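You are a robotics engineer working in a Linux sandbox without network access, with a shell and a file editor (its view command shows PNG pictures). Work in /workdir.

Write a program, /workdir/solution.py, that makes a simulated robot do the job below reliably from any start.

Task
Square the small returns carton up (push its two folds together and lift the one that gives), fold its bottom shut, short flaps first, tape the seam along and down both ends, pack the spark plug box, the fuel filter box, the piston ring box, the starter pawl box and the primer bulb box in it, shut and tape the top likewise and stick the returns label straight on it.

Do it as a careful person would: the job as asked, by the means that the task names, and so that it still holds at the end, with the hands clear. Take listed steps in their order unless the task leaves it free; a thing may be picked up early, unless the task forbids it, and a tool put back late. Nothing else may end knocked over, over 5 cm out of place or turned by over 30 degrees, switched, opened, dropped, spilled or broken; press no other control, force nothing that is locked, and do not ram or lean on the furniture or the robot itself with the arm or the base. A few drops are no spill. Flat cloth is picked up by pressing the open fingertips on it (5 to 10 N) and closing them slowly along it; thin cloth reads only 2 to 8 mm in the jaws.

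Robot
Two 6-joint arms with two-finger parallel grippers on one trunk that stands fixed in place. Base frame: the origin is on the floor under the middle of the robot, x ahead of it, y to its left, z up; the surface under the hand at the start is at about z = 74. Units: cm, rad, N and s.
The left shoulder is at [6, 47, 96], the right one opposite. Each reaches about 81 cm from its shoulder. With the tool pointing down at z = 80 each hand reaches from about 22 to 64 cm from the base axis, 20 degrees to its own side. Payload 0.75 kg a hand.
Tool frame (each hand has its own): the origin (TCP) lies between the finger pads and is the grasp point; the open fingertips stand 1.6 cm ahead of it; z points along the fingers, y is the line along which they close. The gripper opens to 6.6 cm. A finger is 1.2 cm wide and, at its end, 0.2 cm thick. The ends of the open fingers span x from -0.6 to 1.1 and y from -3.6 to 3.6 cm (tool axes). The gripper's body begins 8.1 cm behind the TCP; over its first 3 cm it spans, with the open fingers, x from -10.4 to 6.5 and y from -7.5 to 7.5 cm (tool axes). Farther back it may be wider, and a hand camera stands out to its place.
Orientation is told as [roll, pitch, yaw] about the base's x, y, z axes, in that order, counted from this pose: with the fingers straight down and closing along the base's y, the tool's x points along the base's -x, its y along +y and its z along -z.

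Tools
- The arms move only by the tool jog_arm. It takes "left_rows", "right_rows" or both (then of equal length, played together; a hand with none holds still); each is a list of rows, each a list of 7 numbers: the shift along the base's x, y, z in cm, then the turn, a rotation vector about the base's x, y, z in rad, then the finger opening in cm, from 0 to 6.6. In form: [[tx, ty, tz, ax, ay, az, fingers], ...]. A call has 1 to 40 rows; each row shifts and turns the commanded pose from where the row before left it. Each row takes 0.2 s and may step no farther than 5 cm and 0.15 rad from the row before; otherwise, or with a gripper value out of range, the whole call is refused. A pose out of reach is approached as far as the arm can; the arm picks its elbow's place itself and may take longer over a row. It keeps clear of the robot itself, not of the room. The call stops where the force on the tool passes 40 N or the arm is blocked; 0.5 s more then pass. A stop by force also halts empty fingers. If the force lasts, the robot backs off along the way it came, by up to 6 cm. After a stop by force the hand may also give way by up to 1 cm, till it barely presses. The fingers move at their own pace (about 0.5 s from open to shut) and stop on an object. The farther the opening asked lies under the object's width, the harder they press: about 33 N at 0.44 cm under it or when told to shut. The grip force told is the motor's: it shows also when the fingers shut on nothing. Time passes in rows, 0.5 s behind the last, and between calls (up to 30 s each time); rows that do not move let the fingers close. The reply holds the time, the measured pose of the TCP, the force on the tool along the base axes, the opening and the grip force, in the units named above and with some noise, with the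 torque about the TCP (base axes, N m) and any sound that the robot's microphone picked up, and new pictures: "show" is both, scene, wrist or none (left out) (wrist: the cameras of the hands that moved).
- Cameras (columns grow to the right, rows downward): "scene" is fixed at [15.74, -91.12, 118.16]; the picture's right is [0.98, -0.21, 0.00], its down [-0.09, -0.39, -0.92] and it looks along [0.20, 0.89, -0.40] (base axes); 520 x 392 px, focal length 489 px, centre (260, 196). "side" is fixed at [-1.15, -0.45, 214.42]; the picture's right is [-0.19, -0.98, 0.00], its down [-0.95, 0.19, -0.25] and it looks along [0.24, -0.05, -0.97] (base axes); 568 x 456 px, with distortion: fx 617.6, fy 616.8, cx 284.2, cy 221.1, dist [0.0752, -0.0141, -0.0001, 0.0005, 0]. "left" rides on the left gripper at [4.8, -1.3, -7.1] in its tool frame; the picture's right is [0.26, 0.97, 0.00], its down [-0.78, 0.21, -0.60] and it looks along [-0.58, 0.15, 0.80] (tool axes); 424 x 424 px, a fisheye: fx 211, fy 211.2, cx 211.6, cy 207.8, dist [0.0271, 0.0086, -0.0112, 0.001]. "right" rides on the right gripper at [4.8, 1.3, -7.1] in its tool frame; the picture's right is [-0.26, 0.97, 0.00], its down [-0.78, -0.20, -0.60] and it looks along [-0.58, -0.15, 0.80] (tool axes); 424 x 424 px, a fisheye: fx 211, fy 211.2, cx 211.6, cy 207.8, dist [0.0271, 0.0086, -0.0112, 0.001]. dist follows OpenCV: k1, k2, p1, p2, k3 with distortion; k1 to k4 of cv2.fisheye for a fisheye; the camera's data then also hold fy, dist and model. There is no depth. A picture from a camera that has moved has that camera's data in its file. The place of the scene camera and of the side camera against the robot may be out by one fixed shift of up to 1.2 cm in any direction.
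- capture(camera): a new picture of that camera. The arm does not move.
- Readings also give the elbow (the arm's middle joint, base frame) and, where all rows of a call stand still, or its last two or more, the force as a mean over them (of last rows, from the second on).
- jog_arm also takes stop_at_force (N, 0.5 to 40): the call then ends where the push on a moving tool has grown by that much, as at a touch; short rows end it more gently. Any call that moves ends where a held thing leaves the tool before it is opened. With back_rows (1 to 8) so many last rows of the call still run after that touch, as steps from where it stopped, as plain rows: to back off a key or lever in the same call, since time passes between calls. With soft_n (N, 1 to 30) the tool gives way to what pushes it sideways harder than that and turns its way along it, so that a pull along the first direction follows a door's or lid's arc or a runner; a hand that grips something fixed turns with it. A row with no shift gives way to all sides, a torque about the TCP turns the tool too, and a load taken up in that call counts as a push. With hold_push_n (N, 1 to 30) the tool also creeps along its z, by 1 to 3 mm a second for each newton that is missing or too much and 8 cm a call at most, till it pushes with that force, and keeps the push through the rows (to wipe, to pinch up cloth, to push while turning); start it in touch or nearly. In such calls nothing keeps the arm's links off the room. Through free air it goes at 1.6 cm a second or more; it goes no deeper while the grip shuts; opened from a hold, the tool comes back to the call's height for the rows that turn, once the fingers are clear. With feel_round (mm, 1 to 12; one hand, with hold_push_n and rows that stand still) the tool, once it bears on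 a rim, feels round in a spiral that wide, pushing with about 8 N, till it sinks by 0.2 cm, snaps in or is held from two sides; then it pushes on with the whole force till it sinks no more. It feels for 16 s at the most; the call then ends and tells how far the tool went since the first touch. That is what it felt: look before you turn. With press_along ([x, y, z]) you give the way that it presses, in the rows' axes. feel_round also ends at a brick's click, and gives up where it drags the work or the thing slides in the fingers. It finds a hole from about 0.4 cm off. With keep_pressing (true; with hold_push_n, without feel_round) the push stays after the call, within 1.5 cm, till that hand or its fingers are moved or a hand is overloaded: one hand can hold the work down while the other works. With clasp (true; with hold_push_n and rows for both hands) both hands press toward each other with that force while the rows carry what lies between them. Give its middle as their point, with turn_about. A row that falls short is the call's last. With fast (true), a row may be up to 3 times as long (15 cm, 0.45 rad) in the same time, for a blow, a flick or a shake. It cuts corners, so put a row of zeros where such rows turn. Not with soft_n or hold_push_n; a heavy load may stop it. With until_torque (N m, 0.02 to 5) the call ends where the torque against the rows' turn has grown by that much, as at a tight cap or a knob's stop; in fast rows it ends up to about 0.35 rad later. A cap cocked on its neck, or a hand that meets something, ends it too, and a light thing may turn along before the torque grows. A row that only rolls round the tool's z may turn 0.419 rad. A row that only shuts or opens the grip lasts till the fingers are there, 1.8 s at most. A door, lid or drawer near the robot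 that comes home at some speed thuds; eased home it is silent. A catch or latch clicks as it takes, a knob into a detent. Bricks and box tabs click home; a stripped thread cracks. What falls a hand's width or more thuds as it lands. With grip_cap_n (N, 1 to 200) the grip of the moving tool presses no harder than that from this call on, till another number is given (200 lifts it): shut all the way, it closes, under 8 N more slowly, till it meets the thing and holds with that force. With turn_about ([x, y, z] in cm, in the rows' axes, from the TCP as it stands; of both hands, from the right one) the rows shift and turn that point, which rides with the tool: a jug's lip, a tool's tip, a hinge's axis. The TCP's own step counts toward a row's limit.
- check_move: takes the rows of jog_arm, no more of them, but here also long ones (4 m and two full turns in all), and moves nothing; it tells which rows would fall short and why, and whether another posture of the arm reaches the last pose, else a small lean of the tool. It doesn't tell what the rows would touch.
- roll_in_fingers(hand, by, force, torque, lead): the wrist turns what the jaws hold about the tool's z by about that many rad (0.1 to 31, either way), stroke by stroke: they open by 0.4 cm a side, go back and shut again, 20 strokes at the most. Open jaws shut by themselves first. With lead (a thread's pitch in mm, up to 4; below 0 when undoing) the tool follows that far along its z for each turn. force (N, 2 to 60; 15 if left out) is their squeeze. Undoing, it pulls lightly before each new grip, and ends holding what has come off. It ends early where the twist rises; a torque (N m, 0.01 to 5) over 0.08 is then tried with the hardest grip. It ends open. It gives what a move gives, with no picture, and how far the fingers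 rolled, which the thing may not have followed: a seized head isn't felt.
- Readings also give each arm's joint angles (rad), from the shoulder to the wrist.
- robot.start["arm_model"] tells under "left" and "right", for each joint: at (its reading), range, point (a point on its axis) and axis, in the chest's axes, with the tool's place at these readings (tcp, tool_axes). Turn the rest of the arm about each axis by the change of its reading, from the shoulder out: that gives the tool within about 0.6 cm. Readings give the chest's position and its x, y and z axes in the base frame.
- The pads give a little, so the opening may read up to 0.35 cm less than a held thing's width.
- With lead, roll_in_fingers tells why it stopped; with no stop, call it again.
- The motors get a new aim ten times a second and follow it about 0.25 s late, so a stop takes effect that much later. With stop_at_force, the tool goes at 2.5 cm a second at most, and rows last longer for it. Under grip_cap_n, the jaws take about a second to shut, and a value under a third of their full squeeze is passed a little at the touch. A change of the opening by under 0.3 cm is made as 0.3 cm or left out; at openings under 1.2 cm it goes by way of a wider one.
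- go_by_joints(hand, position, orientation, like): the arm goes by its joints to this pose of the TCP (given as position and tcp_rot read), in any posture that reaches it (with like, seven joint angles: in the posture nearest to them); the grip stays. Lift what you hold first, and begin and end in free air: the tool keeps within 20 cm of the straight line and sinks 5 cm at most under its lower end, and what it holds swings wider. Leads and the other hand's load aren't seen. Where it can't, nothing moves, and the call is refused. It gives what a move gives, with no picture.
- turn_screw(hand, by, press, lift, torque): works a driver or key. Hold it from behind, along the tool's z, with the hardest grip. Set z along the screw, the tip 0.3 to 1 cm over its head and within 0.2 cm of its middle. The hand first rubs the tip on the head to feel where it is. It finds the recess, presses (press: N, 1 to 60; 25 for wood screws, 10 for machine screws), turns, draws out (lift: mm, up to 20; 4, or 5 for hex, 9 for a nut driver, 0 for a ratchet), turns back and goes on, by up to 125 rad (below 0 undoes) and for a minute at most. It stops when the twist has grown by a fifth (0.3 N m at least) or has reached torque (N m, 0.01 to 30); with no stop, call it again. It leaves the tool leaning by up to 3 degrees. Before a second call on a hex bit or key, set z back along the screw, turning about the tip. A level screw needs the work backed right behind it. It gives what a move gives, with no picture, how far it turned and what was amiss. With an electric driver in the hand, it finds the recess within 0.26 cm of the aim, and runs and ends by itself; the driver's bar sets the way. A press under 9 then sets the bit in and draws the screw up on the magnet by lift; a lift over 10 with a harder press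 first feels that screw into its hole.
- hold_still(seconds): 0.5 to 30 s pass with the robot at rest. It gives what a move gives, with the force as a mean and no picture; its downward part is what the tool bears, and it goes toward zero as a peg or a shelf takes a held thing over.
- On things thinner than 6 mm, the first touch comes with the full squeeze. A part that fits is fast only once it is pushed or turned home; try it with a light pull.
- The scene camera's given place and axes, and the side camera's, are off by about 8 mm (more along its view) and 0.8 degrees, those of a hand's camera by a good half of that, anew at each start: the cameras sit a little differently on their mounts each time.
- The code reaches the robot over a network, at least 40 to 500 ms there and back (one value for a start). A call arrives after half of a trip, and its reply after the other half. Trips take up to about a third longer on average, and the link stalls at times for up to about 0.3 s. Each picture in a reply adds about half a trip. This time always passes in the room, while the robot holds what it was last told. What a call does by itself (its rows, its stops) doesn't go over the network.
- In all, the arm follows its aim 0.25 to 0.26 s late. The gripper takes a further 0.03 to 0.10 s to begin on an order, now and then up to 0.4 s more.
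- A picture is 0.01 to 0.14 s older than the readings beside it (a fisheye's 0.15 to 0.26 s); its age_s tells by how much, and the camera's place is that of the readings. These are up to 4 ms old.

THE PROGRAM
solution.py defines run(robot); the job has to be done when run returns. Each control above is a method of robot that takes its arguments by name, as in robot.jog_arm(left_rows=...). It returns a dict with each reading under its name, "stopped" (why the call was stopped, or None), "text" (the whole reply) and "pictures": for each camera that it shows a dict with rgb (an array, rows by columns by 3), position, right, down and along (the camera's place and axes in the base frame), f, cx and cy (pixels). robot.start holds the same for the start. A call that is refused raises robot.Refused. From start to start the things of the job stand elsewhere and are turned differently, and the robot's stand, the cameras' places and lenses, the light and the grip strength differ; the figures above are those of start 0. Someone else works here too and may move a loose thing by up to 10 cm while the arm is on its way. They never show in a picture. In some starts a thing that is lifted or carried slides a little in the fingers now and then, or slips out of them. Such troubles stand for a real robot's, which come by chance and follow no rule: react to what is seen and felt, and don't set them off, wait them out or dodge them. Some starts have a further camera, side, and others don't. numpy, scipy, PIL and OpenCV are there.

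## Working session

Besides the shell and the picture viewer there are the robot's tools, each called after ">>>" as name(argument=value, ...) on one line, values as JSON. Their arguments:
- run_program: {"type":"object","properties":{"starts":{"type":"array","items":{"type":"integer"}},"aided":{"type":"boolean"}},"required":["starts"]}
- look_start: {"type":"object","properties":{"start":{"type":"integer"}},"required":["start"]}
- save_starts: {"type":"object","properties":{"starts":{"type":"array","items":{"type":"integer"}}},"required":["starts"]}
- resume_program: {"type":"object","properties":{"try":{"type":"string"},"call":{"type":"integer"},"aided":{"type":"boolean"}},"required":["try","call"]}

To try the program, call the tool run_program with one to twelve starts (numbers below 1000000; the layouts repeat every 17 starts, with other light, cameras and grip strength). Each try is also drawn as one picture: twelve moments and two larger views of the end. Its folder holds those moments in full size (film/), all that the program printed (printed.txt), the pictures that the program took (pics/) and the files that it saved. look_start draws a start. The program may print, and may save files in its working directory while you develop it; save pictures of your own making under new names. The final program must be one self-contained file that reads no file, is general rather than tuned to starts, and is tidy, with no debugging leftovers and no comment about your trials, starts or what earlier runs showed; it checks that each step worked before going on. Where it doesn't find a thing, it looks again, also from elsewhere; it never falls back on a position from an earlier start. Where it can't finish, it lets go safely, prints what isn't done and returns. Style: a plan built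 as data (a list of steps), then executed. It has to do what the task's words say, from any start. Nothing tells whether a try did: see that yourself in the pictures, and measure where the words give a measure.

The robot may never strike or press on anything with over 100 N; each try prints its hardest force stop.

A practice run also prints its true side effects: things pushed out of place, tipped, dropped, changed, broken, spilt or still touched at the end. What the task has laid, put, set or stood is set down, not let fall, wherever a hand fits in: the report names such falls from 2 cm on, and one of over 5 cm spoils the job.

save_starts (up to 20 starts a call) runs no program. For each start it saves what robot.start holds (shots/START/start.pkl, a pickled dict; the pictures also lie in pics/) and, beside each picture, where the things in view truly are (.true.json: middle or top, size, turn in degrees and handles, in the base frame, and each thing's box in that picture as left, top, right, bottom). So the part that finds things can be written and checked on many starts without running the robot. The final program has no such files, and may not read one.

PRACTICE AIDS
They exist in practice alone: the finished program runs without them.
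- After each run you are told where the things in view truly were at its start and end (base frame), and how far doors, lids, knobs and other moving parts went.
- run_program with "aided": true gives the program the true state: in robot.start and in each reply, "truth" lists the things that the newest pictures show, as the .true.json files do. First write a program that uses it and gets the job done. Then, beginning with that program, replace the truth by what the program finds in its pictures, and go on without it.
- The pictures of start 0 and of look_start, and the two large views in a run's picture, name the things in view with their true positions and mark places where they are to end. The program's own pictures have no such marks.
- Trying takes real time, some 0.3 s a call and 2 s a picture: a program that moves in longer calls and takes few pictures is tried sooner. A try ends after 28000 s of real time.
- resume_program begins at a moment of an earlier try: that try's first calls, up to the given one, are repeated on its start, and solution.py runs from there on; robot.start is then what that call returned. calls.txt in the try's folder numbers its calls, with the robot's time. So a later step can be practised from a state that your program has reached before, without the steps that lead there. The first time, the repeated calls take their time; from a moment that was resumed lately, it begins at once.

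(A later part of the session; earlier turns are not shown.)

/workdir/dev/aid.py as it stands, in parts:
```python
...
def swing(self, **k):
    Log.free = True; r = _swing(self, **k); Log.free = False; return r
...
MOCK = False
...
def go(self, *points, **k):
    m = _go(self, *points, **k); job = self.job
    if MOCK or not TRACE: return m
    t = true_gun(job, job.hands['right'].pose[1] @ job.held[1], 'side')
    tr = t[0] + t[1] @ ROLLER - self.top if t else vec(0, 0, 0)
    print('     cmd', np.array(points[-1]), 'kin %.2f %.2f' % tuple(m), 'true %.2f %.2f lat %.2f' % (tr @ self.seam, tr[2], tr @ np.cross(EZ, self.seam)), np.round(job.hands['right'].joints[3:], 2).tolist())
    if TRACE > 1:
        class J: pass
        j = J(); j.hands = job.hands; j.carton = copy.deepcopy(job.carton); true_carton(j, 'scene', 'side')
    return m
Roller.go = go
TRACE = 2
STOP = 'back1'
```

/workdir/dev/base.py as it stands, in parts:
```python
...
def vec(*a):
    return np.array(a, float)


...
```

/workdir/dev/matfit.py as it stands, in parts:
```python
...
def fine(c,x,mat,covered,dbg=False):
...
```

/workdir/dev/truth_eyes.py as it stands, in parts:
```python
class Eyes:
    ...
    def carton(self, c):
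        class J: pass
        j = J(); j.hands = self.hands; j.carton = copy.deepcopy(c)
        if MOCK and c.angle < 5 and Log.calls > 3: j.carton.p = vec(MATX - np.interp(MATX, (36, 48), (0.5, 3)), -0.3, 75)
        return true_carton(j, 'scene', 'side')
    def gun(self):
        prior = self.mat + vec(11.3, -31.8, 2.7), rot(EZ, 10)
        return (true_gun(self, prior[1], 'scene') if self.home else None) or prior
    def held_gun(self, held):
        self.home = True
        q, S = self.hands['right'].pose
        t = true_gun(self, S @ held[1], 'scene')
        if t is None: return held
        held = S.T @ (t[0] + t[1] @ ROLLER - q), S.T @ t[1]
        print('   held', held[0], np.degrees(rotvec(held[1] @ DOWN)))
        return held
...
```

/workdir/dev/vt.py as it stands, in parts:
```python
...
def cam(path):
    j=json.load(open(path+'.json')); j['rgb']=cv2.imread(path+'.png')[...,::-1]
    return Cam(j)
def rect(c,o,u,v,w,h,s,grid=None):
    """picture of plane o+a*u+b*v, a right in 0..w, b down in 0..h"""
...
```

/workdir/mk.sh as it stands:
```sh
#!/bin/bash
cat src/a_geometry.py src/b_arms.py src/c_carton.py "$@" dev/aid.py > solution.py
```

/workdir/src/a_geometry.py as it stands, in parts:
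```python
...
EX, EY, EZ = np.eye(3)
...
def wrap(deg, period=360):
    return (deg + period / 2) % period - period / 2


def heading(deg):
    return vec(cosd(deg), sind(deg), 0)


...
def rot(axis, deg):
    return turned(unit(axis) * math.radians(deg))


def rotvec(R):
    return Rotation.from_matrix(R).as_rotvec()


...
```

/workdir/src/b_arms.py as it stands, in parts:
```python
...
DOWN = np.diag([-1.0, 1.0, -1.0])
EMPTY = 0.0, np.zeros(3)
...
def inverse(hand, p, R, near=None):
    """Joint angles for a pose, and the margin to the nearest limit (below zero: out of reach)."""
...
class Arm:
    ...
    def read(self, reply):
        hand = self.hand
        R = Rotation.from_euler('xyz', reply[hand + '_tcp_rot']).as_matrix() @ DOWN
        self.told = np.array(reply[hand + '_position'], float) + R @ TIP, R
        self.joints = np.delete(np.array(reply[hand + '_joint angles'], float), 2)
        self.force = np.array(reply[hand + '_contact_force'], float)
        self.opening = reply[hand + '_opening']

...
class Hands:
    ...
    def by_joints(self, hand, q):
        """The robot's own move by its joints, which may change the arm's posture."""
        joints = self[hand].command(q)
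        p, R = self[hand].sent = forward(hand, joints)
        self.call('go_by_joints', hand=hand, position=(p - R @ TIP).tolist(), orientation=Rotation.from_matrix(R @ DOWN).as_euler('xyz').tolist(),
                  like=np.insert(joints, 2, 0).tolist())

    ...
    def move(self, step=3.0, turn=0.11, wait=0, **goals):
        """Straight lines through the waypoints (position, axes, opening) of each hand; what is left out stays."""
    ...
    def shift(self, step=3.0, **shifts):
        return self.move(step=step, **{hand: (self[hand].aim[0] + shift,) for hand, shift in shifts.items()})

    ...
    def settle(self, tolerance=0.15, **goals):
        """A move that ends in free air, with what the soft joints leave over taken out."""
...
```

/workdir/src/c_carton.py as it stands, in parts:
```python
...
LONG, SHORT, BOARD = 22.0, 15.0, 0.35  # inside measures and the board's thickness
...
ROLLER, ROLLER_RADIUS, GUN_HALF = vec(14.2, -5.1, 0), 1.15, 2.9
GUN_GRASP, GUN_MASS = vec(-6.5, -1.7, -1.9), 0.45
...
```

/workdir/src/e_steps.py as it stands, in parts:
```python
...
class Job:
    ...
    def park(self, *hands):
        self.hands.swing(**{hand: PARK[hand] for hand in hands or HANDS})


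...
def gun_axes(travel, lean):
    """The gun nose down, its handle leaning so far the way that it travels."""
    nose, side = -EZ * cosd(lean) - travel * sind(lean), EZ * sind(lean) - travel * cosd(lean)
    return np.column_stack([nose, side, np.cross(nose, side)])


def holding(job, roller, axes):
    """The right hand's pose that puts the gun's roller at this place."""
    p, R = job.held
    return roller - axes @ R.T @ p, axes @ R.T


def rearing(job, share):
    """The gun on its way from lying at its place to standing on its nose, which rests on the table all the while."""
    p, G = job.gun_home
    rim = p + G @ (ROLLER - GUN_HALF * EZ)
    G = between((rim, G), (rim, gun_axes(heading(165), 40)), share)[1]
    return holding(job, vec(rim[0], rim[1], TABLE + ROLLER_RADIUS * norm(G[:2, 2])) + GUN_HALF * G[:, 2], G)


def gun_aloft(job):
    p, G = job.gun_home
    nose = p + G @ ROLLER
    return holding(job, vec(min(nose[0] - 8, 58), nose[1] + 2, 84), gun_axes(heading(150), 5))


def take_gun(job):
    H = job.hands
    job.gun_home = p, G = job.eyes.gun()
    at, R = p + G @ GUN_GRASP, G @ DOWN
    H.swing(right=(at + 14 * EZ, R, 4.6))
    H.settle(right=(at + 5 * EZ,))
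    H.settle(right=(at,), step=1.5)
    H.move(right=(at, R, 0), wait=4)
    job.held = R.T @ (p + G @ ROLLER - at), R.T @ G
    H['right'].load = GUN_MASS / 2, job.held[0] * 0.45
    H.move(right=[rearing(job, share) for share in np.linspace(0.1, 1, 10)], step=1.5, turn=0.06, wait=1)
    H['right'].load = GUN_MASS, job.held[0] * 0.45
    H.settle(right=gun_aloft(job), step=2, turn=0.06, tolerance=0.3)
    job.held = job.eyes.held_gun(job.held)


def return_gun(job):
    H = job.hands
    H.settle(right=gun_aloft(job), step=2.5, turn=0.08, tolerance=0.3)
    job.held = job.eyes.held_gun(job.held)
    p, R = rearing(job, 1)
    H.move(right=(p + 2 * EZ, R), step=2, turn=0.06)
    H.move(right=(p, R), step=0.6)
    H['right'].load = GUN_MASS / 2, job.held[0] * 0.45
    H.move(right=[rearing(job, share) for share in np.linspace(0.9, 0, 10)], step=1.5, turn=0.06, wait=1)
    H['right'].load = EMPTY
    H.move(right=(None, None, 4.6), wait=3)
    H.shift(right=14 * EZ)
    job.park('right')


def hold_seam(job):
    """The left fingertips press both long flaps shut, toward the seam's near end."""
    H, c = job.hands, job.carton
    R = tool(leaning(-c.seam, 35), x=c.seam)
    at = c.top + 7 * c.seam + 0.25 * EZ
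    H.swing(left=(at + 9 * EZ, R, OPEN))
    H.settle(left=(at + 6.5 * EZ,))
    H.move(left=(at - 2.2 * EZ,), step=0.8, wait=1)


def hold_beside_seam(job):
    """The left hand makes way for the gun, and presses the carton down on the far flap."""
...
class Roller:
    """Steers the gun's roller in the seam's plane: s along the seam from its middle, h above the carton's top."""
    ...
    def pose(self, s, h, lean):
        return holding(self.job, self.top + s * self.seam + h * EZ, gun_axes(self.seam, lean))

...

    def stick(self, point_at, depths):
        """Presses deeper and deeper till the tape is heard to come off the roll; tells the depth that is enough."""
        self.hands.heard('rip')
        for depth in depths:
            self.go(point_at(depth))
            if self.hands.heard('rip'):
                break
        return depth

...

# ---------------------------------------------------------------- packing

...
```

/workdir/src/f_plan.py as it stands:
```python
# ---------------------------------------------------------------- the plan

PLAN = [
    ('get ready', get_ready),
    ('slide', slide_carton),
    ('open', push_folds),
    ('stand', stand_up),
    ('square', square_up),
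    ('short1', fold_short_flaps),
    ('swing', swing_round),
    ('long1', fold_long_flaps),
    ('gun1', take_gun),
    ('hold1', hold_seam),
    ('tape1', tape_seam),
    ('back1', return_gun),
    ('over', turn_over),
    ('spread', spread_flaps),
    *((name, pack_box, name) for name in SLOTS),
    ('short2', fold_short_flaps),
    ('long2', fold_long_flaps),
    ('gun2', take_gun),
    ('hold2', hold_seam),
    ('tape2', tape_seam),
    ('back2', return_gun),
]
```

```bash
cd /workdir && sed -n 1,66p runs/034_start0/printed.txt | sed 's/z \[ *0 *0 -100\] //; s/fit .*//' | cut -c1-170
```

```text
resumed after hold1 00257.20_33_4_93_60_-33_106.pkl 00257.20_33_3_93_60_-33_106
#103 r[ 61.9 -25.5 107.3] e[-0.2 -0.2  0.1] r1 F[ 0  0 -7] o2.17  
#104 r[ 62.9 -26.5  96.2] e[-0.1 -0.2  0.2] r1 F[-4  0 -1] o2.17  
#105 r[ 61.6 -25.3  96.2] e[ 0.2 -0.8  0.2] r2 F[ 7 -1 -7] o2.17  
     cmd [-11.9  -4.6 -56. ] kin -12.84 -4.88 true -12.76 -5.84 lat -0.09 [2.55, 1.02, 1.28]
   CARTON#108 [38.2 -2.4 86.8] x az 131.8 el -0.0 angle 87.4 fb90 ft2 rb90 bb90 lb92 
#109 r[ 61.5 -25.3  96.3] e[ 0.4 -1.   0.3] r2 F[ 8 -3 -6] o2.17  
     cmd [-11.5  -4.6 -56. ] kin -12.77 -4.88 true -12.59 -5.66 lat 0.01 [2.56, 1.02, 1.27]
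   CARTON#112 [38.2 -2.4 86.8] x az 131.8 el -0.0 angle 87.4 fb90 ft2 rb90 bb90 lb92 
#113 r[ 61.3 -25.3  96.4] e[ 0.5 -1.4  0.5] r3 F[ 7 -4 -7] o2.17  
     cmd [-11.1  -4.6 -56. ] kin -12.66 -4.82 true -12.68 -5.91 lat -0.02 [2.58, 1.02, 1.26]
   CARTON#116 [38.2 -2.4 86.8] x az 131.8 el -0.0 angle 87.4 fb90 ft2 rb90 bb90 lb92 
#117 r[ 61.2 -25.2  96.5] e[ 0.7 -1.6  0.6] r3 F[ 9 -5 -6] o2.18  
     cmd [-10.7  -4.6 -56. ] kin -12.57 -4.81 true -12.63 -5.88 lat -0.15 [2.6, 1.02, 1.24]
   CARTON#120 [38.2 -2.4 86.8] x az 131.8 el -0.0 angle 87.4 fb90 ft2 rb90 bb90 lb92 
#121 r[ 60.9 -24.9  96.6] e[ 0.7 -1.5  0.6] r3 F[ 9 -4 -7] o2.24  
     cmd [-10.3  -4.6 -56. ] kin -12.20 -4.84 true -12.62 -6.70 lat -0.21 [2.61, 1.02, 1.23]
   CARTON#124 [38.2 -2.4 86.8] x az 131.8 el -0.0 angle 87.4 fb90 ft2 rb90 bb90 lb92 
#125 r[ 60.7 -24.6  96.5] e[ 0.7 -1.6  0.6] r3 F[ 9 -4 -7] o2.27  
     cmd [ -9.9  -4.6 -56. ] kin -11.85 -4.95 true -12.68 -7.41 lat -0.22 [2.62, 1.02, 1.22]
   CARTON#128 [38.2 -2.4 86.8] x az 131.8 el -0.0 angle 87.4 fb90 ft2 rb90 bb90 lb92 
#129 r[ 60.4 -24.3  96.4] e[ 0.7 -1.6  0.5] r3 F[10 -5 -7] o2.31  
     cmd [ -9.5  -4.6 -56. ] kin -11.47 -5.09 true -12.69 -8.23 lat -0.03 [2.63, 1.02, 1.21]
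   CARTON#132 [38.2 -2.4 86.8] x az 131.8 el -0.0 angle 87.4 fb90 ft2 rb90 bb90 lb92 
#133 r[ 60.4 -24.1  97.2] e[ 0.5 -1.1  0.3] r5 F[ 3 -4 -8] o2.41  
     cmd [ -9.3  -2.2 -60. ] kin -11.00 -3.47 true -12.58 -7.61 lat -0.32 [2.6, 0.99, 1.28]
   CARTON#136 [38.2 -2.4 86.8] x az 131.8 el -0.0 angle 87.4 fb90 ft2 rb90 bb90 lb92 
#137 r[ 60.5 -24.2  98.7] e[ 0.5 -1.2  0.2] r4 F[ 3 -3 -8] o2.41  
     cmd [ -9.3  -0.7 -60. ] kin -11.03 -1.89 true -12.64 -6.11 lat -0.30 [2.58, 0.96, 1.31]
   CARTON#140 [38.2 -2.4 86.8] x az 131.8 el -0.0 angle 87.4 fb90 ft2 rb90 bb90 lb92 
#141 r[ 60.5 -24.3 100.1] e[ 0.6 -1.3  0.2] r4 F[ 4 -3 -8] o2.41  heard: rip
     cmd [ -9.3   0.8 -60. ] kin -11.04 -0.30 true -12.72 -4.61 lat -0.23 [2.57, 0.93, 1.35]
   CARTON#144 [38.2 -2.4 86.8] x az 131.8 el -0.0 angle 87.4 fb90 ft2 rb90 bb90 lb92 
#145 r[ 60.6 -23.9 107.4] e[ 0.  -0.2  0.1] r1 F[ 0  0 -8] o2.41  
     cmd [-12.8   3.  -45. ] kin -13.00 3.06 true -15.25 -0.58 lat -0.11 [2.4, 0.77, 1.36]
   CARTON#148 [38.2 -2.4 86.8] x az 131.8 el 0.0 angle 87.4 fb90 ft2 rb90 bb90 lb92 
#149 r[ 57.3 -15.8 113.9] e[ 0.1 -0.5 -0.1] r1 F[ 6  2 -4] o2.18  
#150 r[ 55.1 -16.7 115. ] e[-0.2 -0.4  0.4] r1 F[ 4  2 -4] o2.17  
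#151 r[ 47.8 -10.2 117.5] e[-0.4 -0.2  0.5] r1 F[ 5  4 -3] o2.17  
#152 r[ 47.4  -9.7 116.9] e[-0.2 -0.4  0.6] r1 F[ 1 -1 -3] o2.17  
     cmd [-10.4   2.4   8. ] kin -10.32 2.95 true -10.82 2.74 lat -3.39 [0.16, -0.29, 2.85]
   CARTON#155 [38.2 -2.4 86.8] x az 131.9 el -0.1 angle 87.4 fb90 ft2 rb90 bb90 lb92 
#156 r[ 47.2  -9.6 115.5] e[-0.5 -0.3  1.6] r2 F[0 1 3] o2.17  
     cmd [-10.4  -0.1   8. ] kin -10.15 1.49 true -10.62 1.35 lat -3.55 [0.13, -0.37, 2.87]
   CARTON#159 [38.2 -2.4 86.8] x az 131.9 el -0.1 angle 87.4 fb90 ft2 rb90 bb90 lb92 
#160 r[ 47.1  -9.6 115.5] e[-0.5 -0.3  2.1] r3 F[-1  0  6] o2.17  
     cmd [-10.4  -0.6   8. ] kin -10.11 1.46 true -10.70 1.41 lat -3.90 [0.12, -0.39, 2.88]
   CARTON#163 [38.2 -2.4 86.8] x az 131.9 el -0.1 angle 87.4 fb90 ft2 rb90 bb90 lb92 
#164 r[ 47.   -9.7 115.5] e[-0.6 -0.4  2.6] r4 F[ 0 -1  8] o2.17  
     cmd [-10.4  -1.1   8. ] kin -10.15 1.45 true -10.61 1.41 lat -3.82 [0.12, -0.42, 2.88]
   CARTON#167 [38.2 -2.4 86.8] x az 131.9 el -0.1 angle 87.4 fb90 ft2 rb90 bb90 lb92 
#168 r[ 47.1  -9.7 115.5] e[-0.6 -0.4  3.1] r4 F[ 0  0 11] o2.17  
     cmd [-10.4  -1.6   8. ] kin -10.18 1.42 true -10.42 1.41 lat -4.24 [0.12, -0.44, 2.88]
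   CARTON#171 [38.2 -2.4 86.8] x az 131.9 el -0.1 angle 87.4 fb90 ft2 rb90 bb90 lb92 
#172 r[ 47.   -9.8 115.5] e[-0.6 -0.4  3.6] r5 F[-1  0 13] o2.17  
     cmd [-10.4  -2.1   8. ] kin -10.19 1.39 true -10.52 1.47 lat -4.57 [0.1, -0.46, 2.9]
   CARTON#175 [38.2 -2.4 86.8] x az 131.9 el -0.1 angle 87.4 fb90 ft2 rb90 bb90 lb92 
#176 r[ 44.1  -5.9 112.2] e[ 0.1 -0.6  1.2] r2 F[-1 -4 -2] o2.17  heard: snap
     cmd [-2.  -2.6  0. ] kin -2.58 -1.48 true -2.90 0.28 lat -10.44 [0.42, -0.5, 2.75]
   CARTON#179 [38.1 -2.4 86.8] x az 131.8 el -0.1 angle 87.4 fb90 ft2 rb90 bb90 lb92 
#180 l[33.  3. 95.] e[-0.3  0.1 -0.1] r1 F[ 0  0 -4] o6.60  
#181 l[42.3  2.  94.4] e[0.2 0.6 0.4] r1 F[-8  9  1] o6.58  
#182 l[42.   1.5 91.4] e[-0.1  0.1  1.2] r2 F[1 2 8] o6.58  
#183 r[ 36.2   3.4 111.7] e[ 1.3 -1.4  0.5] r4 F[ 3 -9 -5] o2.44  
     cmd [ 4.  -2.6 20. ] kin 1.26 -1.94 true -3.66 -0.59 lat -3.07 [0.99, -0.64, 1.86]
   CARTON#186 [35.9  3.4 86.8] x az 48.9 el 0.0 angle 88.3 fb61 ft2 rb89 bb59 bt1 lb99 
```

```bash
cd /workdir
cat dev/vt.py; sed -n 1,107p dev/base.py | grep -A32 "class Cam"; python - <<'EOF'
import cv2,numpy as np
a=cv2.imread('/workdir/shots/0/pics/000_side.png') if __import__('os').path.exists('/workdir/shots/0/pics/000_side.png') else None
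import glob; print(glob.glob('/workdir/shots/0/pics/*'))
EOF
```

```text
import sys,json; sys.path.insert(0,'/workdir/dev')
from base import *
def cam(path):
    j=json.load(open(path+'.json')); j['rgb']=cv2.imread(path+'.png')[...,::-1]
    return Cam(j)
def rect(c,o,u,v,w,h,s,grid=None):
    """picture of plane o+a*u+b*v, a right in 0..w, b down in 0..h"""
    a,b=np.meshgrid(np.arange(int(w*s))/s,np.arange(int(h*s))/s)
    P=np.asarray(o,float)+a[...,None]*np.asarray(u,float)+b[...,None]*np.asarray(v,float)
    px=c.project(P).astype(np.float32)
    im=cv2.remap(np.ascontiguousarray(c.rgb[...,::-1]),px[...,0],px[...,1],cv2.INTER_CUBIC)
    if grid:
        for i in range(0,int(w)+1,grid):
            for j in range(0,int(h)+1,grid): cv2.circle(im,(int(i*s),int(j*s)),1,(255,255,0),-1)
    return im
class Cam:
    def __init__(self, pic):
        self.rgb = pic.get('rgb')
        self.p = np.array(pic['position'], float)
        R = np.column_stack([pic['right'], pic['down'], pic['along']]).astype(float)
        u, _, vt = np.linalg.svd(R)
        self.R = u @ vt
        self.f = vec(pic['f'], pic.get('fy', pic['f']))
        self.c = vec(pic['cx'], pic['cy'])
        self.model = pic.get('model', 'pinhole')
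        self.dist = np.array(pic.get('dist', [0] * 5), float)

    def project(self, P):
        P = np.asarray(P, float)
        q = (P - self.p) @ self.R
        x, y, z = q[..., 0], q[..., 1], q[..., 2]
        k = self.dist
        if self.model == 'fisheye':
            r = np.hypot(x, y) + 1e-9
            t = np.arctan2(r, z)
            t2 = t * t
            s = t * (1 + t2 * (k[0] + t2 * (k[1] + t2 * (k[2] + t2 * k[3])))) / r
            s = np.where(t < 1.4, s, 1e3)
            u, v = x * s, y * s
        else:
            z = np.maximum(z, 1e-3)
            x, y = x / z, y / z
            r2 = np.minimum(x * x + y * y, 2.0)
            s = 1 + r2 * (k[0] + r2 * (k[1] + r2 * k[4]))
            u = x * s + 2 * k[2] * x * y + k[3] * (r2 + 2 * x * x)
            v = y * s + k[2] * (r2 + 2 * y * y) + 2 * k[3] * x * y
        return np.stack([u, v], -1) * self.f + self.c

['/workdir/shots/0/pics/000_scene.png', '/workdir/shots/0/pics/000_left.json', '/workdir/shots/0/pics/000_left.png', '/workdir/shots/0/pics/000_side.true.json', '/workdir/shots/0/pics/000_scene.json', '/workdir/shots/0/pics/000_scene.true.json', '/workdir/shots/0/pics/000_right.true.json', '/workdir/shots/0/pics/000_right.png', '/workdir/shots/0/pics/000_left.true.json', '/workdir/shots/0/pics/000_side.json', '/workdir/shots/0/pics/000_right.json', '/workdir/shots/0/pics/000_side.png']
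```

```bash
cd /workdir && sed -n '/def rays/,/^def /p' dev/base.py; python - <<'EOF'
import sys; sys.path.insert(0,'dev')
from vt import *
ims=[]
for n in ('side','scene'):
    c=cam('shots/0/pics/000_'+n)
    # board plane: foot x=61, leaning back 30 deg
    up=vec(np.sin(np.radians(30)),0,np.cos(np.radians(30)))
    o=vec(61,40,74)+up*45
    ims.append(rect(c,o,vec(0,-1,0),-up,80,50,8,10))
c=cam('shots/0/pics/000_side')
ims.append(rect(c,vec(100,40,74),vec(0,-1,0),vec(-1,0,0),80,85,8,10))
a=np.vstack(ims[:2]); b=ims[2]; b=np.vstack([b,np.zeros((a.shape[0]-b.shape[0],b.shape[1],3),np.uint8)])
cv2.imwrite('view/a.png',np.hstack([a,b]))
EOF
```

```text
    def rays(self, px):
        m = (np.asarray(px, float) - self.c) / self.f
        k = self.dist
        if self.model == 'fisheye':
            d = np.linalg.norm(m, axis=-1) + 1e-9
            t = d.copy()
            for _ in range(8):
                t2 = t * t
                t = d / (1 + t2 * (k[0] + t2 * (k[1] + t2 * (k[2] + t2 * k[3]))))
            q = np.concatenate([m * (np.sin(t) / d)[..., None], np.cos(t)[..., None]], -1)
        else:
            n = m.copy()
            for _ in range(8):
                x, y = n[..., 0], n[..., 1]
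                r2 = x * x + y * y
                s = 1 + r2 * (k[0] + r2 * (k[1] + r2 * k[4]))
                dx = 2 * k[2] * x * y + k[3] * (r2 + 2 * x * x)
                dy = k[2] * (r2 + 2 * y * y) + 2 * k[3] * x * y
                n = (m - np.stack([dx, dy], -1)) / s[..., None]
            q = np.concatenate([n, np.ones(n.shape[:-1] + (1,))], -1)
            q /= np.linalg.norm(q, axis=-1, keepdims=True)
        return q @ self.R.T

    def on_plane(self, px, z):
        d = self.rays(px)
        return self.p + d * ((z - self.p[2]) / d[..., 2])[..., None]


def sind(a):
```

View /workdir/view/a.png

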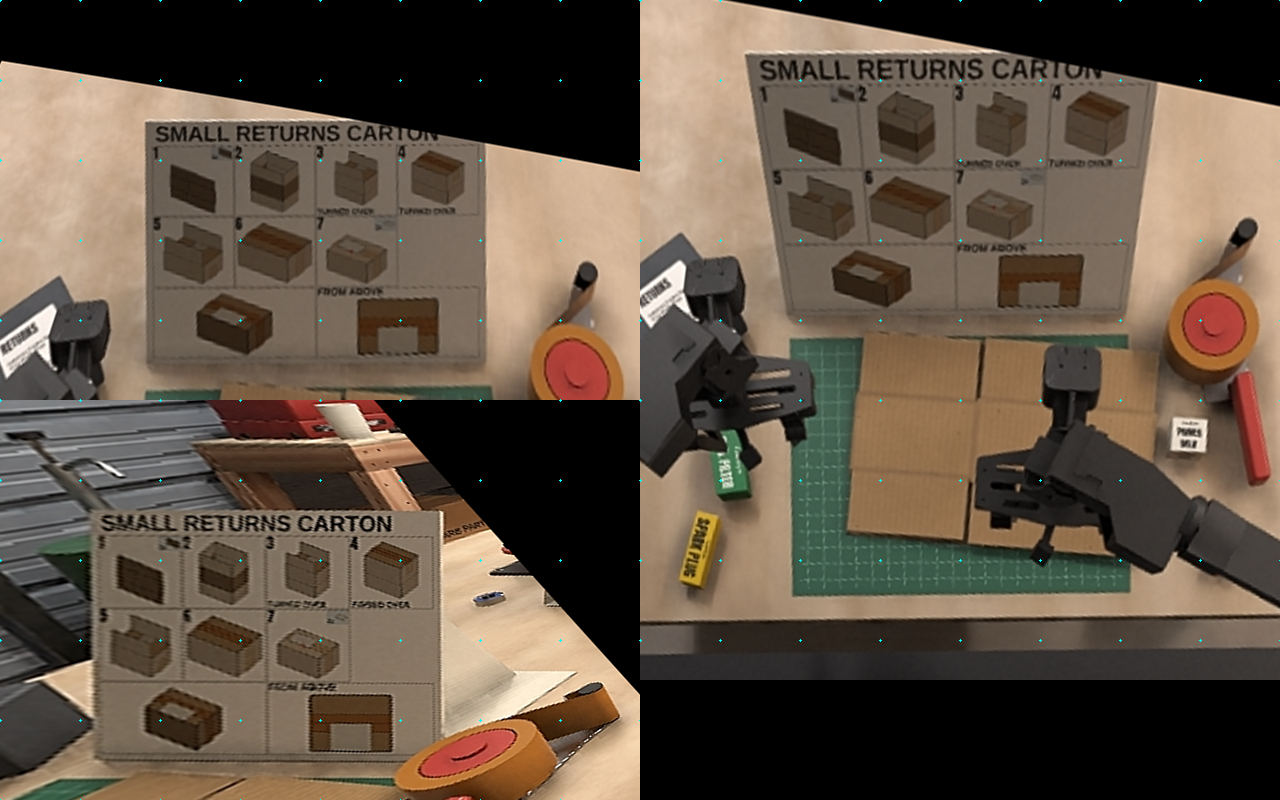

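```bash
cd /workdir && python - <<'EOF'
s=open('src/e_steps.py').read()
a=s.index("def gun_aloft(job):")
b=s.index("def hold_seam(job):")
s=s[:a]+'''def gun_aloft(job):
    p, G = job.gun_home
    nose = p + G @ ROLLER
    return holding(job, vec(min(nose[0] - 8, 58), nose[1] + 2, 84), gun_axes(heading(150), 5))


def turn_wrist(job):
    """Changes to the wrist's other posture, high up where the forearm is level and the gun can stay upright."""
    H = job.hands
    H.move(right=holding(job, vec(57, -14, 101), gun_axes(heading(131), 0)), step=2.5, turn=0.08, wait=1)
    q = H['right'].q
    H.by_joints('right', vec(*q[:3], wrap(q[3] + math.pi, math.tau), -q[4], wrap(q[5] + math.pi, math.tau)))
    H.settle(right=(), tolerance=0.3)


def take_gun(job):
    """Takes the gun by its handle, with the hand's camera toward its nose, and rears it up on its nose to lift it."""
    H = job.hands
    p, G = job.eyes.gun()
    at = p + G @ GUN_GRASP
    while not -2.93 < inverse('right', at, G * vec(1, -1, -1))[0][5] - H['right'].offset[5] < 0:
        G = rot(EZ, -2) @ G
    job.gun_home, R = (at - G @ GUN_GRASP, G), G * vec(1, -1, -1)
    H.swing(right=(at + 14 * EZ, R, 5.0))
    H.settle(right=(at + 5 * EZ,))
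    H.settle(right=(at,), step=1.5)
    H.move(right=(at, R, 0), wait=4)
    job.held = R.T @ G @ (ROLLER - GUN_GRASP), R.T @ G
    H['right'].load = GUN_MASS / 2, job.held[0] * 0.45
    H.move(right=[rearing(job, share) for share in np.linspace(0.1, 1, 10)], step=1.5, turn=0.06, wait=1)
    H['right'].load = GUN_MASS, job.held[0] * 0.45
    H.move(right=gun_aloft(job), step=2, turn=0.06)
    turn_wrist(job)
    job.held = job.eyes.held_gun(job.held)


def return_gun(job):
    H = job.hands
    turn_wrist(job)
    job.held = job.eyes.held_gun(job.held)
    H.settle(right=gun_aloft(job), step=2.5, turn=0.08, tolerance=0.3)
    p, R = rearing(job, 1)
    H.move(right=(p + 2 * EZ, R), step=2, turn=0.06)
    H.move(right=(p, R), step=0.6)
    H['right'].load = GUN_MASS / 2, job.held[0] * 0.45
    H.move(right=[rearing(job, share) for share in np.linspace(0.9, 0, 10)], step=1.5, turn=0.06, wait=1)
    H['right'].load = EMPTY
    H.move(right=(None, None, 5.0), wait=3)
    H.shift(right=14 * EZ)
    job.park('right')


'''+s[b:]
a=s.index("    def stick(self, point_at, depths):")
b=s.index("# ---------------------------------------------------------------- packing")
s=s[:a]+'''    def press(self, face, way, lean, bend):
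        """Presses the roller on a face until the arm gives way by so many cm; tells the aim that does it."""
        depth = bend - 0.4
        for _ in range(5):
            aim = face + depth * way
            missing = bend - (aim - self.go((*aim, lean))) @ way
            if abs(missing) < 0.15 or depth > bend + 2 or self.hands['right'].opening > self.snug + 0.04:
                break
            depth += missing
        return aim


def tape_seam(job):
    """Rolls the tape up the far end, along the seam and down the near end, and cuts it off."""
    H, roller = job.hands, Roller(job)
    end, r = LONG / 2 + BOARD, ROLLER_RADIUS
    H.move(right=[roller.pose(-end - 7, 8, -15), roller.pose(-end - 6, 0, -40)], step=2, turn=0.06)
    H.settle(right=roller.pose(-end - 3, -4.4, -56), step=1.5, turn=0.06, tolerance=0.3)
    s, h = roller.press(vec(-end - r, -4.4), vec(1, 0), -56, 1.3)
    at = roller.go((s, h + 2.4, -60))
    h += 2.4
    while at[1] < 0.3 and h < 3:
        h += min(1.5, 0.7 - at[1])
        at = roller.go((s, h, -60))
    roller.go((-end, 2.6, -40), (-end + 0.9, 2.4, -12))
    s, h = roller.press(vec(-end + 0.9, r), vec(0, -1), -12, 2.0)
    roller.go((-6, h, -4), (-2, h, 0))
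    hold_beside_seam(job)
    roller.go((4, h, 15))
    roller.go((9.5, h, 30))
    roller.go((10.5, h, 35), (end + r, -0.6, 48))
    roller.go((end + r + 0.5, -0.6, 76))
    s, h = roller.press(vec(end + r, -0.6), vec(-1, 0), 76, 1.6)
    roller.go((s, -2.7, 73))
    roller.go((s, -5, 70))
    roller.go((end + r + 0.5, -5, 65), (end + r + 3, -3, 50), (end + r + 4, 4, 35), (4, 9, 20), step=1.5)
    H.shift(left=5 * EZ, step=1.0)
    H.shift(left=10 * job.carton.across + 5 * EZ + vec(-8, 6, 0))
    job.park('left')


'''+s[b:]
open('src/e_steps.py','w').write(s)
t=open('dev/truth_eyes.py').read()
t=t.replace("np.degrees(rotvec(held[1] @ DOWN))","np.degrees(rotvec(held[1] * vec(1, -1, -1)))")
open('dev/truth_eyes.py','w').write(t)
a=open('dev/aid.py').read()
a=a.replace("    if MOCK or not TRACE: return m","    if MOCK: print('#', points[-1], job.hands['right'].q)\n    if MOCK or not TRACE: return m").replace("TRACE = 2","TRACE = 1")
open('dev/aid.py','w').write(a)
EOF
./mk.sh dev/truth_eyes.py src/e_steps.py src/f_plan.py; for m in 36.5 48.5; do MATX=$m python mock.py - 2>&1| grep -vE '^#[0-9]' | grep -v 'WARN.* 0\.[0-9]* \[' |cut -c1-200 | sed -n '9,$p' | grep -v box; done
```

```text
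WARN right [ 42.6 -31.4  78.3] margin -0.00 [ 0.3  0.4  1.9  0.4  0.8 -3. ] [ 0.3  0.4  1.9  0.4  0.8 -3.1]
WARN right [ 42.7 -31.   78.8] margin -0.02 [ 0.3  0.4  1.9  0.4  0.8 -3.1] [ 0.2  0.4  1.9  0.5  0.8 -3.1]
WARN right [ 42.9 -30.8  79.3] margin -0.04 [ 0.2  0.4  1.9  0.5  0.8 -3.1] [ 0.2  0.4  1.9  0.5  0.9 -3.1]
WARN right [ 43.2 -30.6  79.9] margin -0.06 [ 0.2  0.4  1.9  0.5  0.9 -3.1] [ 0.2  0.4  1.9  0.5  0.9 -3.1]
WARN right [ 43.4 -30.3  80.4] margin -0.08 [ 0.2  0.4  1.9  0.5  0.9 -3.1] [ 0.2  0.4  1.9  0.6  0.9 -3.1]
WARN right [ 43.6 -30.1  80.9] margin -0.09 [ 0.2  0.4  1.9  0.6  0.9 -3.1] [0.2 0.4 1.9 0.6 0.9 3.1]
FAILED gun1 the right hand cannot get there
== gun1 {}
== hold1 {}
# (np.float64(-11.6), np.float64(-4.4), -56) [ 0.2  0.7  1.6 -0.8 -0.9  1.6]
# (np.float64(-10.291668022822407), np.float64(-4.4), -56) [ 0.2  0.6  1.7 -0.8 -0.9  1.5]
# (np.float64(-8.984057450490642), np.float64(-4.4), -56) [ 0.3  0.6  1.7 -0.8 -0.9  1.5]
# (np.float64(-8.984057450490642), np.float64(-2.0000000000000004), -60) [ 0.2  0.6  1.7 -0.8 -0.9  1.6]
# (np.float64(-8.984057450490642), np.float64(-0.5000000000000004), -60) [ 0.2  0.6  1.7 -0.8 -0.9  1.6]
# (np.float64(-8.984057450490642), np.float64(0.7041241764263868), -60) [ 0.2  0.6  1.7 -0.8 -0.8  1.7]
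# (-10.45, 2.4, -12) [ 0.5  0.2  1.7 -0.8 -0.5  1. ]
# (np.float64(-10.45), np.float64(-0.4500000000000002), -12) [ 0.5  0.2  1.8 -0.7 -0.6  0.9]
# (np.float64(-10.45), np.float64(-2.430499011820416), -12) [ 0.5  0.3  1.8 -0.7 -0.6  0.8]
# (np.float64(-10.45), np.float64(-4.41032984497231), -12) [ 0.5  0.3  1.8 -0.6 -0.6  0.7]
# (-2, np.float64(-4.41032984497231), 0) [ 0.8  0.2  1.9 -0.1 -0.6  0.1]
# (4, np.float64(-4.41032984497231), 15) [ 1.1  0.2  1.9  0.5 -0.6 -0.7]
# (9.5, np.float64(-4.41032984497231), 30) [ 1.4  0.4  1.7  0.9 -0.7 -1.3]
# (12.5, -0.6, 48) [ 1.5  0.5  1.4  1.1 -0.8 -1.8]
# (13.0, -0.6, 76) [ 1.6  0.8  1.3  1.1 -0.9 -2.3]
# (np.float64(11.3), np.float64(-0.6), 76) [ 1.6  0.7  1.3  1.1 -0.9 -2.2]
# (np.float64(9.68951680536117), np.float64(-0.6), 76) [ 1.6  0.7  1.4  1.1 -0.9 -2.2]
# (np.float64(8.080154299619538), np.float64(-0.6), 76) [ 1.5  0.7  1.5  1.  -0.9 -2.1]
# (np.float64(8.080154299619538), -2.7, 73) [ 1.5  0.7  1.5  1.  -0.9 -2. ]
# (np.float64(8.080154299619538), -5, 70) [ 1.5  0.7  1.5  1.  -0.9 -1.9]
# (4, 9, 20) [ 1.2  0.1  1.6  1.2 -0.3 -1.6]
== tape1 {}
== back1 {}
== over {}
== spread {}
== short2 {}
== long2 {}
== gun2 {}
== hold2 {}
# (np.float64(-11.6), np.float64(-4.4), -56) [ 0.2  0.8  1.6 -0.8 -1.   1.4]
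# (np.float64(-10.29097540004459), np.float64(-4.4), -56) [ 0.2  0.8  1.6 -0.7 -1.   1.4]
# (np.float64(-8.98218357914577), np.float64(-4.4), -56) [ 0.3  0.8  1.7 -0.7 -1.   1.4]
# (np.float64(-8.98218357914577), np.float64(-2.0000000000000004), -60) [ 0.2  0.8  1.7 -0.7 -1.   1.5]
# (np.float64(-8.98218357914577), np.float64(-0.5000000000000004), -60) [ 0.2  0.7  1.7 -0.7 -1.   1.5]
# (np.float64(-8.98218357914577), np.float64(0.7032129800417517), -60) [ 0.2  0.7  1.7 -0.7 -1.   1.5]
# (-10.45, 2.4, -12) [ 0.5  0.3  1.8 -0.6 -0.7  0.7]
# (np.float64(-10.45), np.float64(-0.4500000000000002), -12) [ 0.5  0.3  1.9 -0.6 -0.7  0.6]
# (np.float64(-10.45), np.float64(-2.431893799851082), -12) [ 0.5  0.4  1.9 -0.5 -0.8  0.6]
# (np.float64(-10.45), np.float64(-4.413296611150912), -12) [ 0.5  0.4  1.9 -0.5 -0.8  0.6]
# (-2, np.float64(-4.413296611150912), 0) [ 0.8  0.3  2.  -0.  -0.8  0. ]
# (4, np.float64(-4.413296611150912), 15) [ 1.1  0.4  1.9  0.4 -0.8 -0.5]
# (9.5, np.float64(-4.413296611150912), 30) [ 1.4  0.5  1.8  0.7 -0.8 -1.1]
# (12.5, -0.6, 48) [ 1.5  0.6  1.5  1.  -0.9 -1.6]
# (13.0, -0.6, 76) [ 1.6  0.9  1.3  1.  -0.9 -2.1]
# (np.float64(11.3), np.float64(-0.6), 76) [ 1.6  0.9  1.3  1.  -0.9 -2.1]
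# (np.float64(9.693429537162904), np.float64(-0.6), 76) [ 1.6  0.9  1.4  1.  -1.  -2. ]
# (np.float64(8.088282493826254), np.float64(-0.6), 76) [ 1.5  0.8  1.5  0.9 -1.  -2. ]
# (np.float64(8.088282493826254), -2.7, 73) [ 1.5  0.8  1.5  0.9 -1.  -1.9]
# (np.float64(8.088282493826254), -5, 70) [ 1.5  0.9  1.5  0.9 -1.  -1.8]
# (4, 9, 20) [ 1.2  0.2  1.8  0.8 -0.5 -1.1]
== tape2 {}
== back2 {}
```

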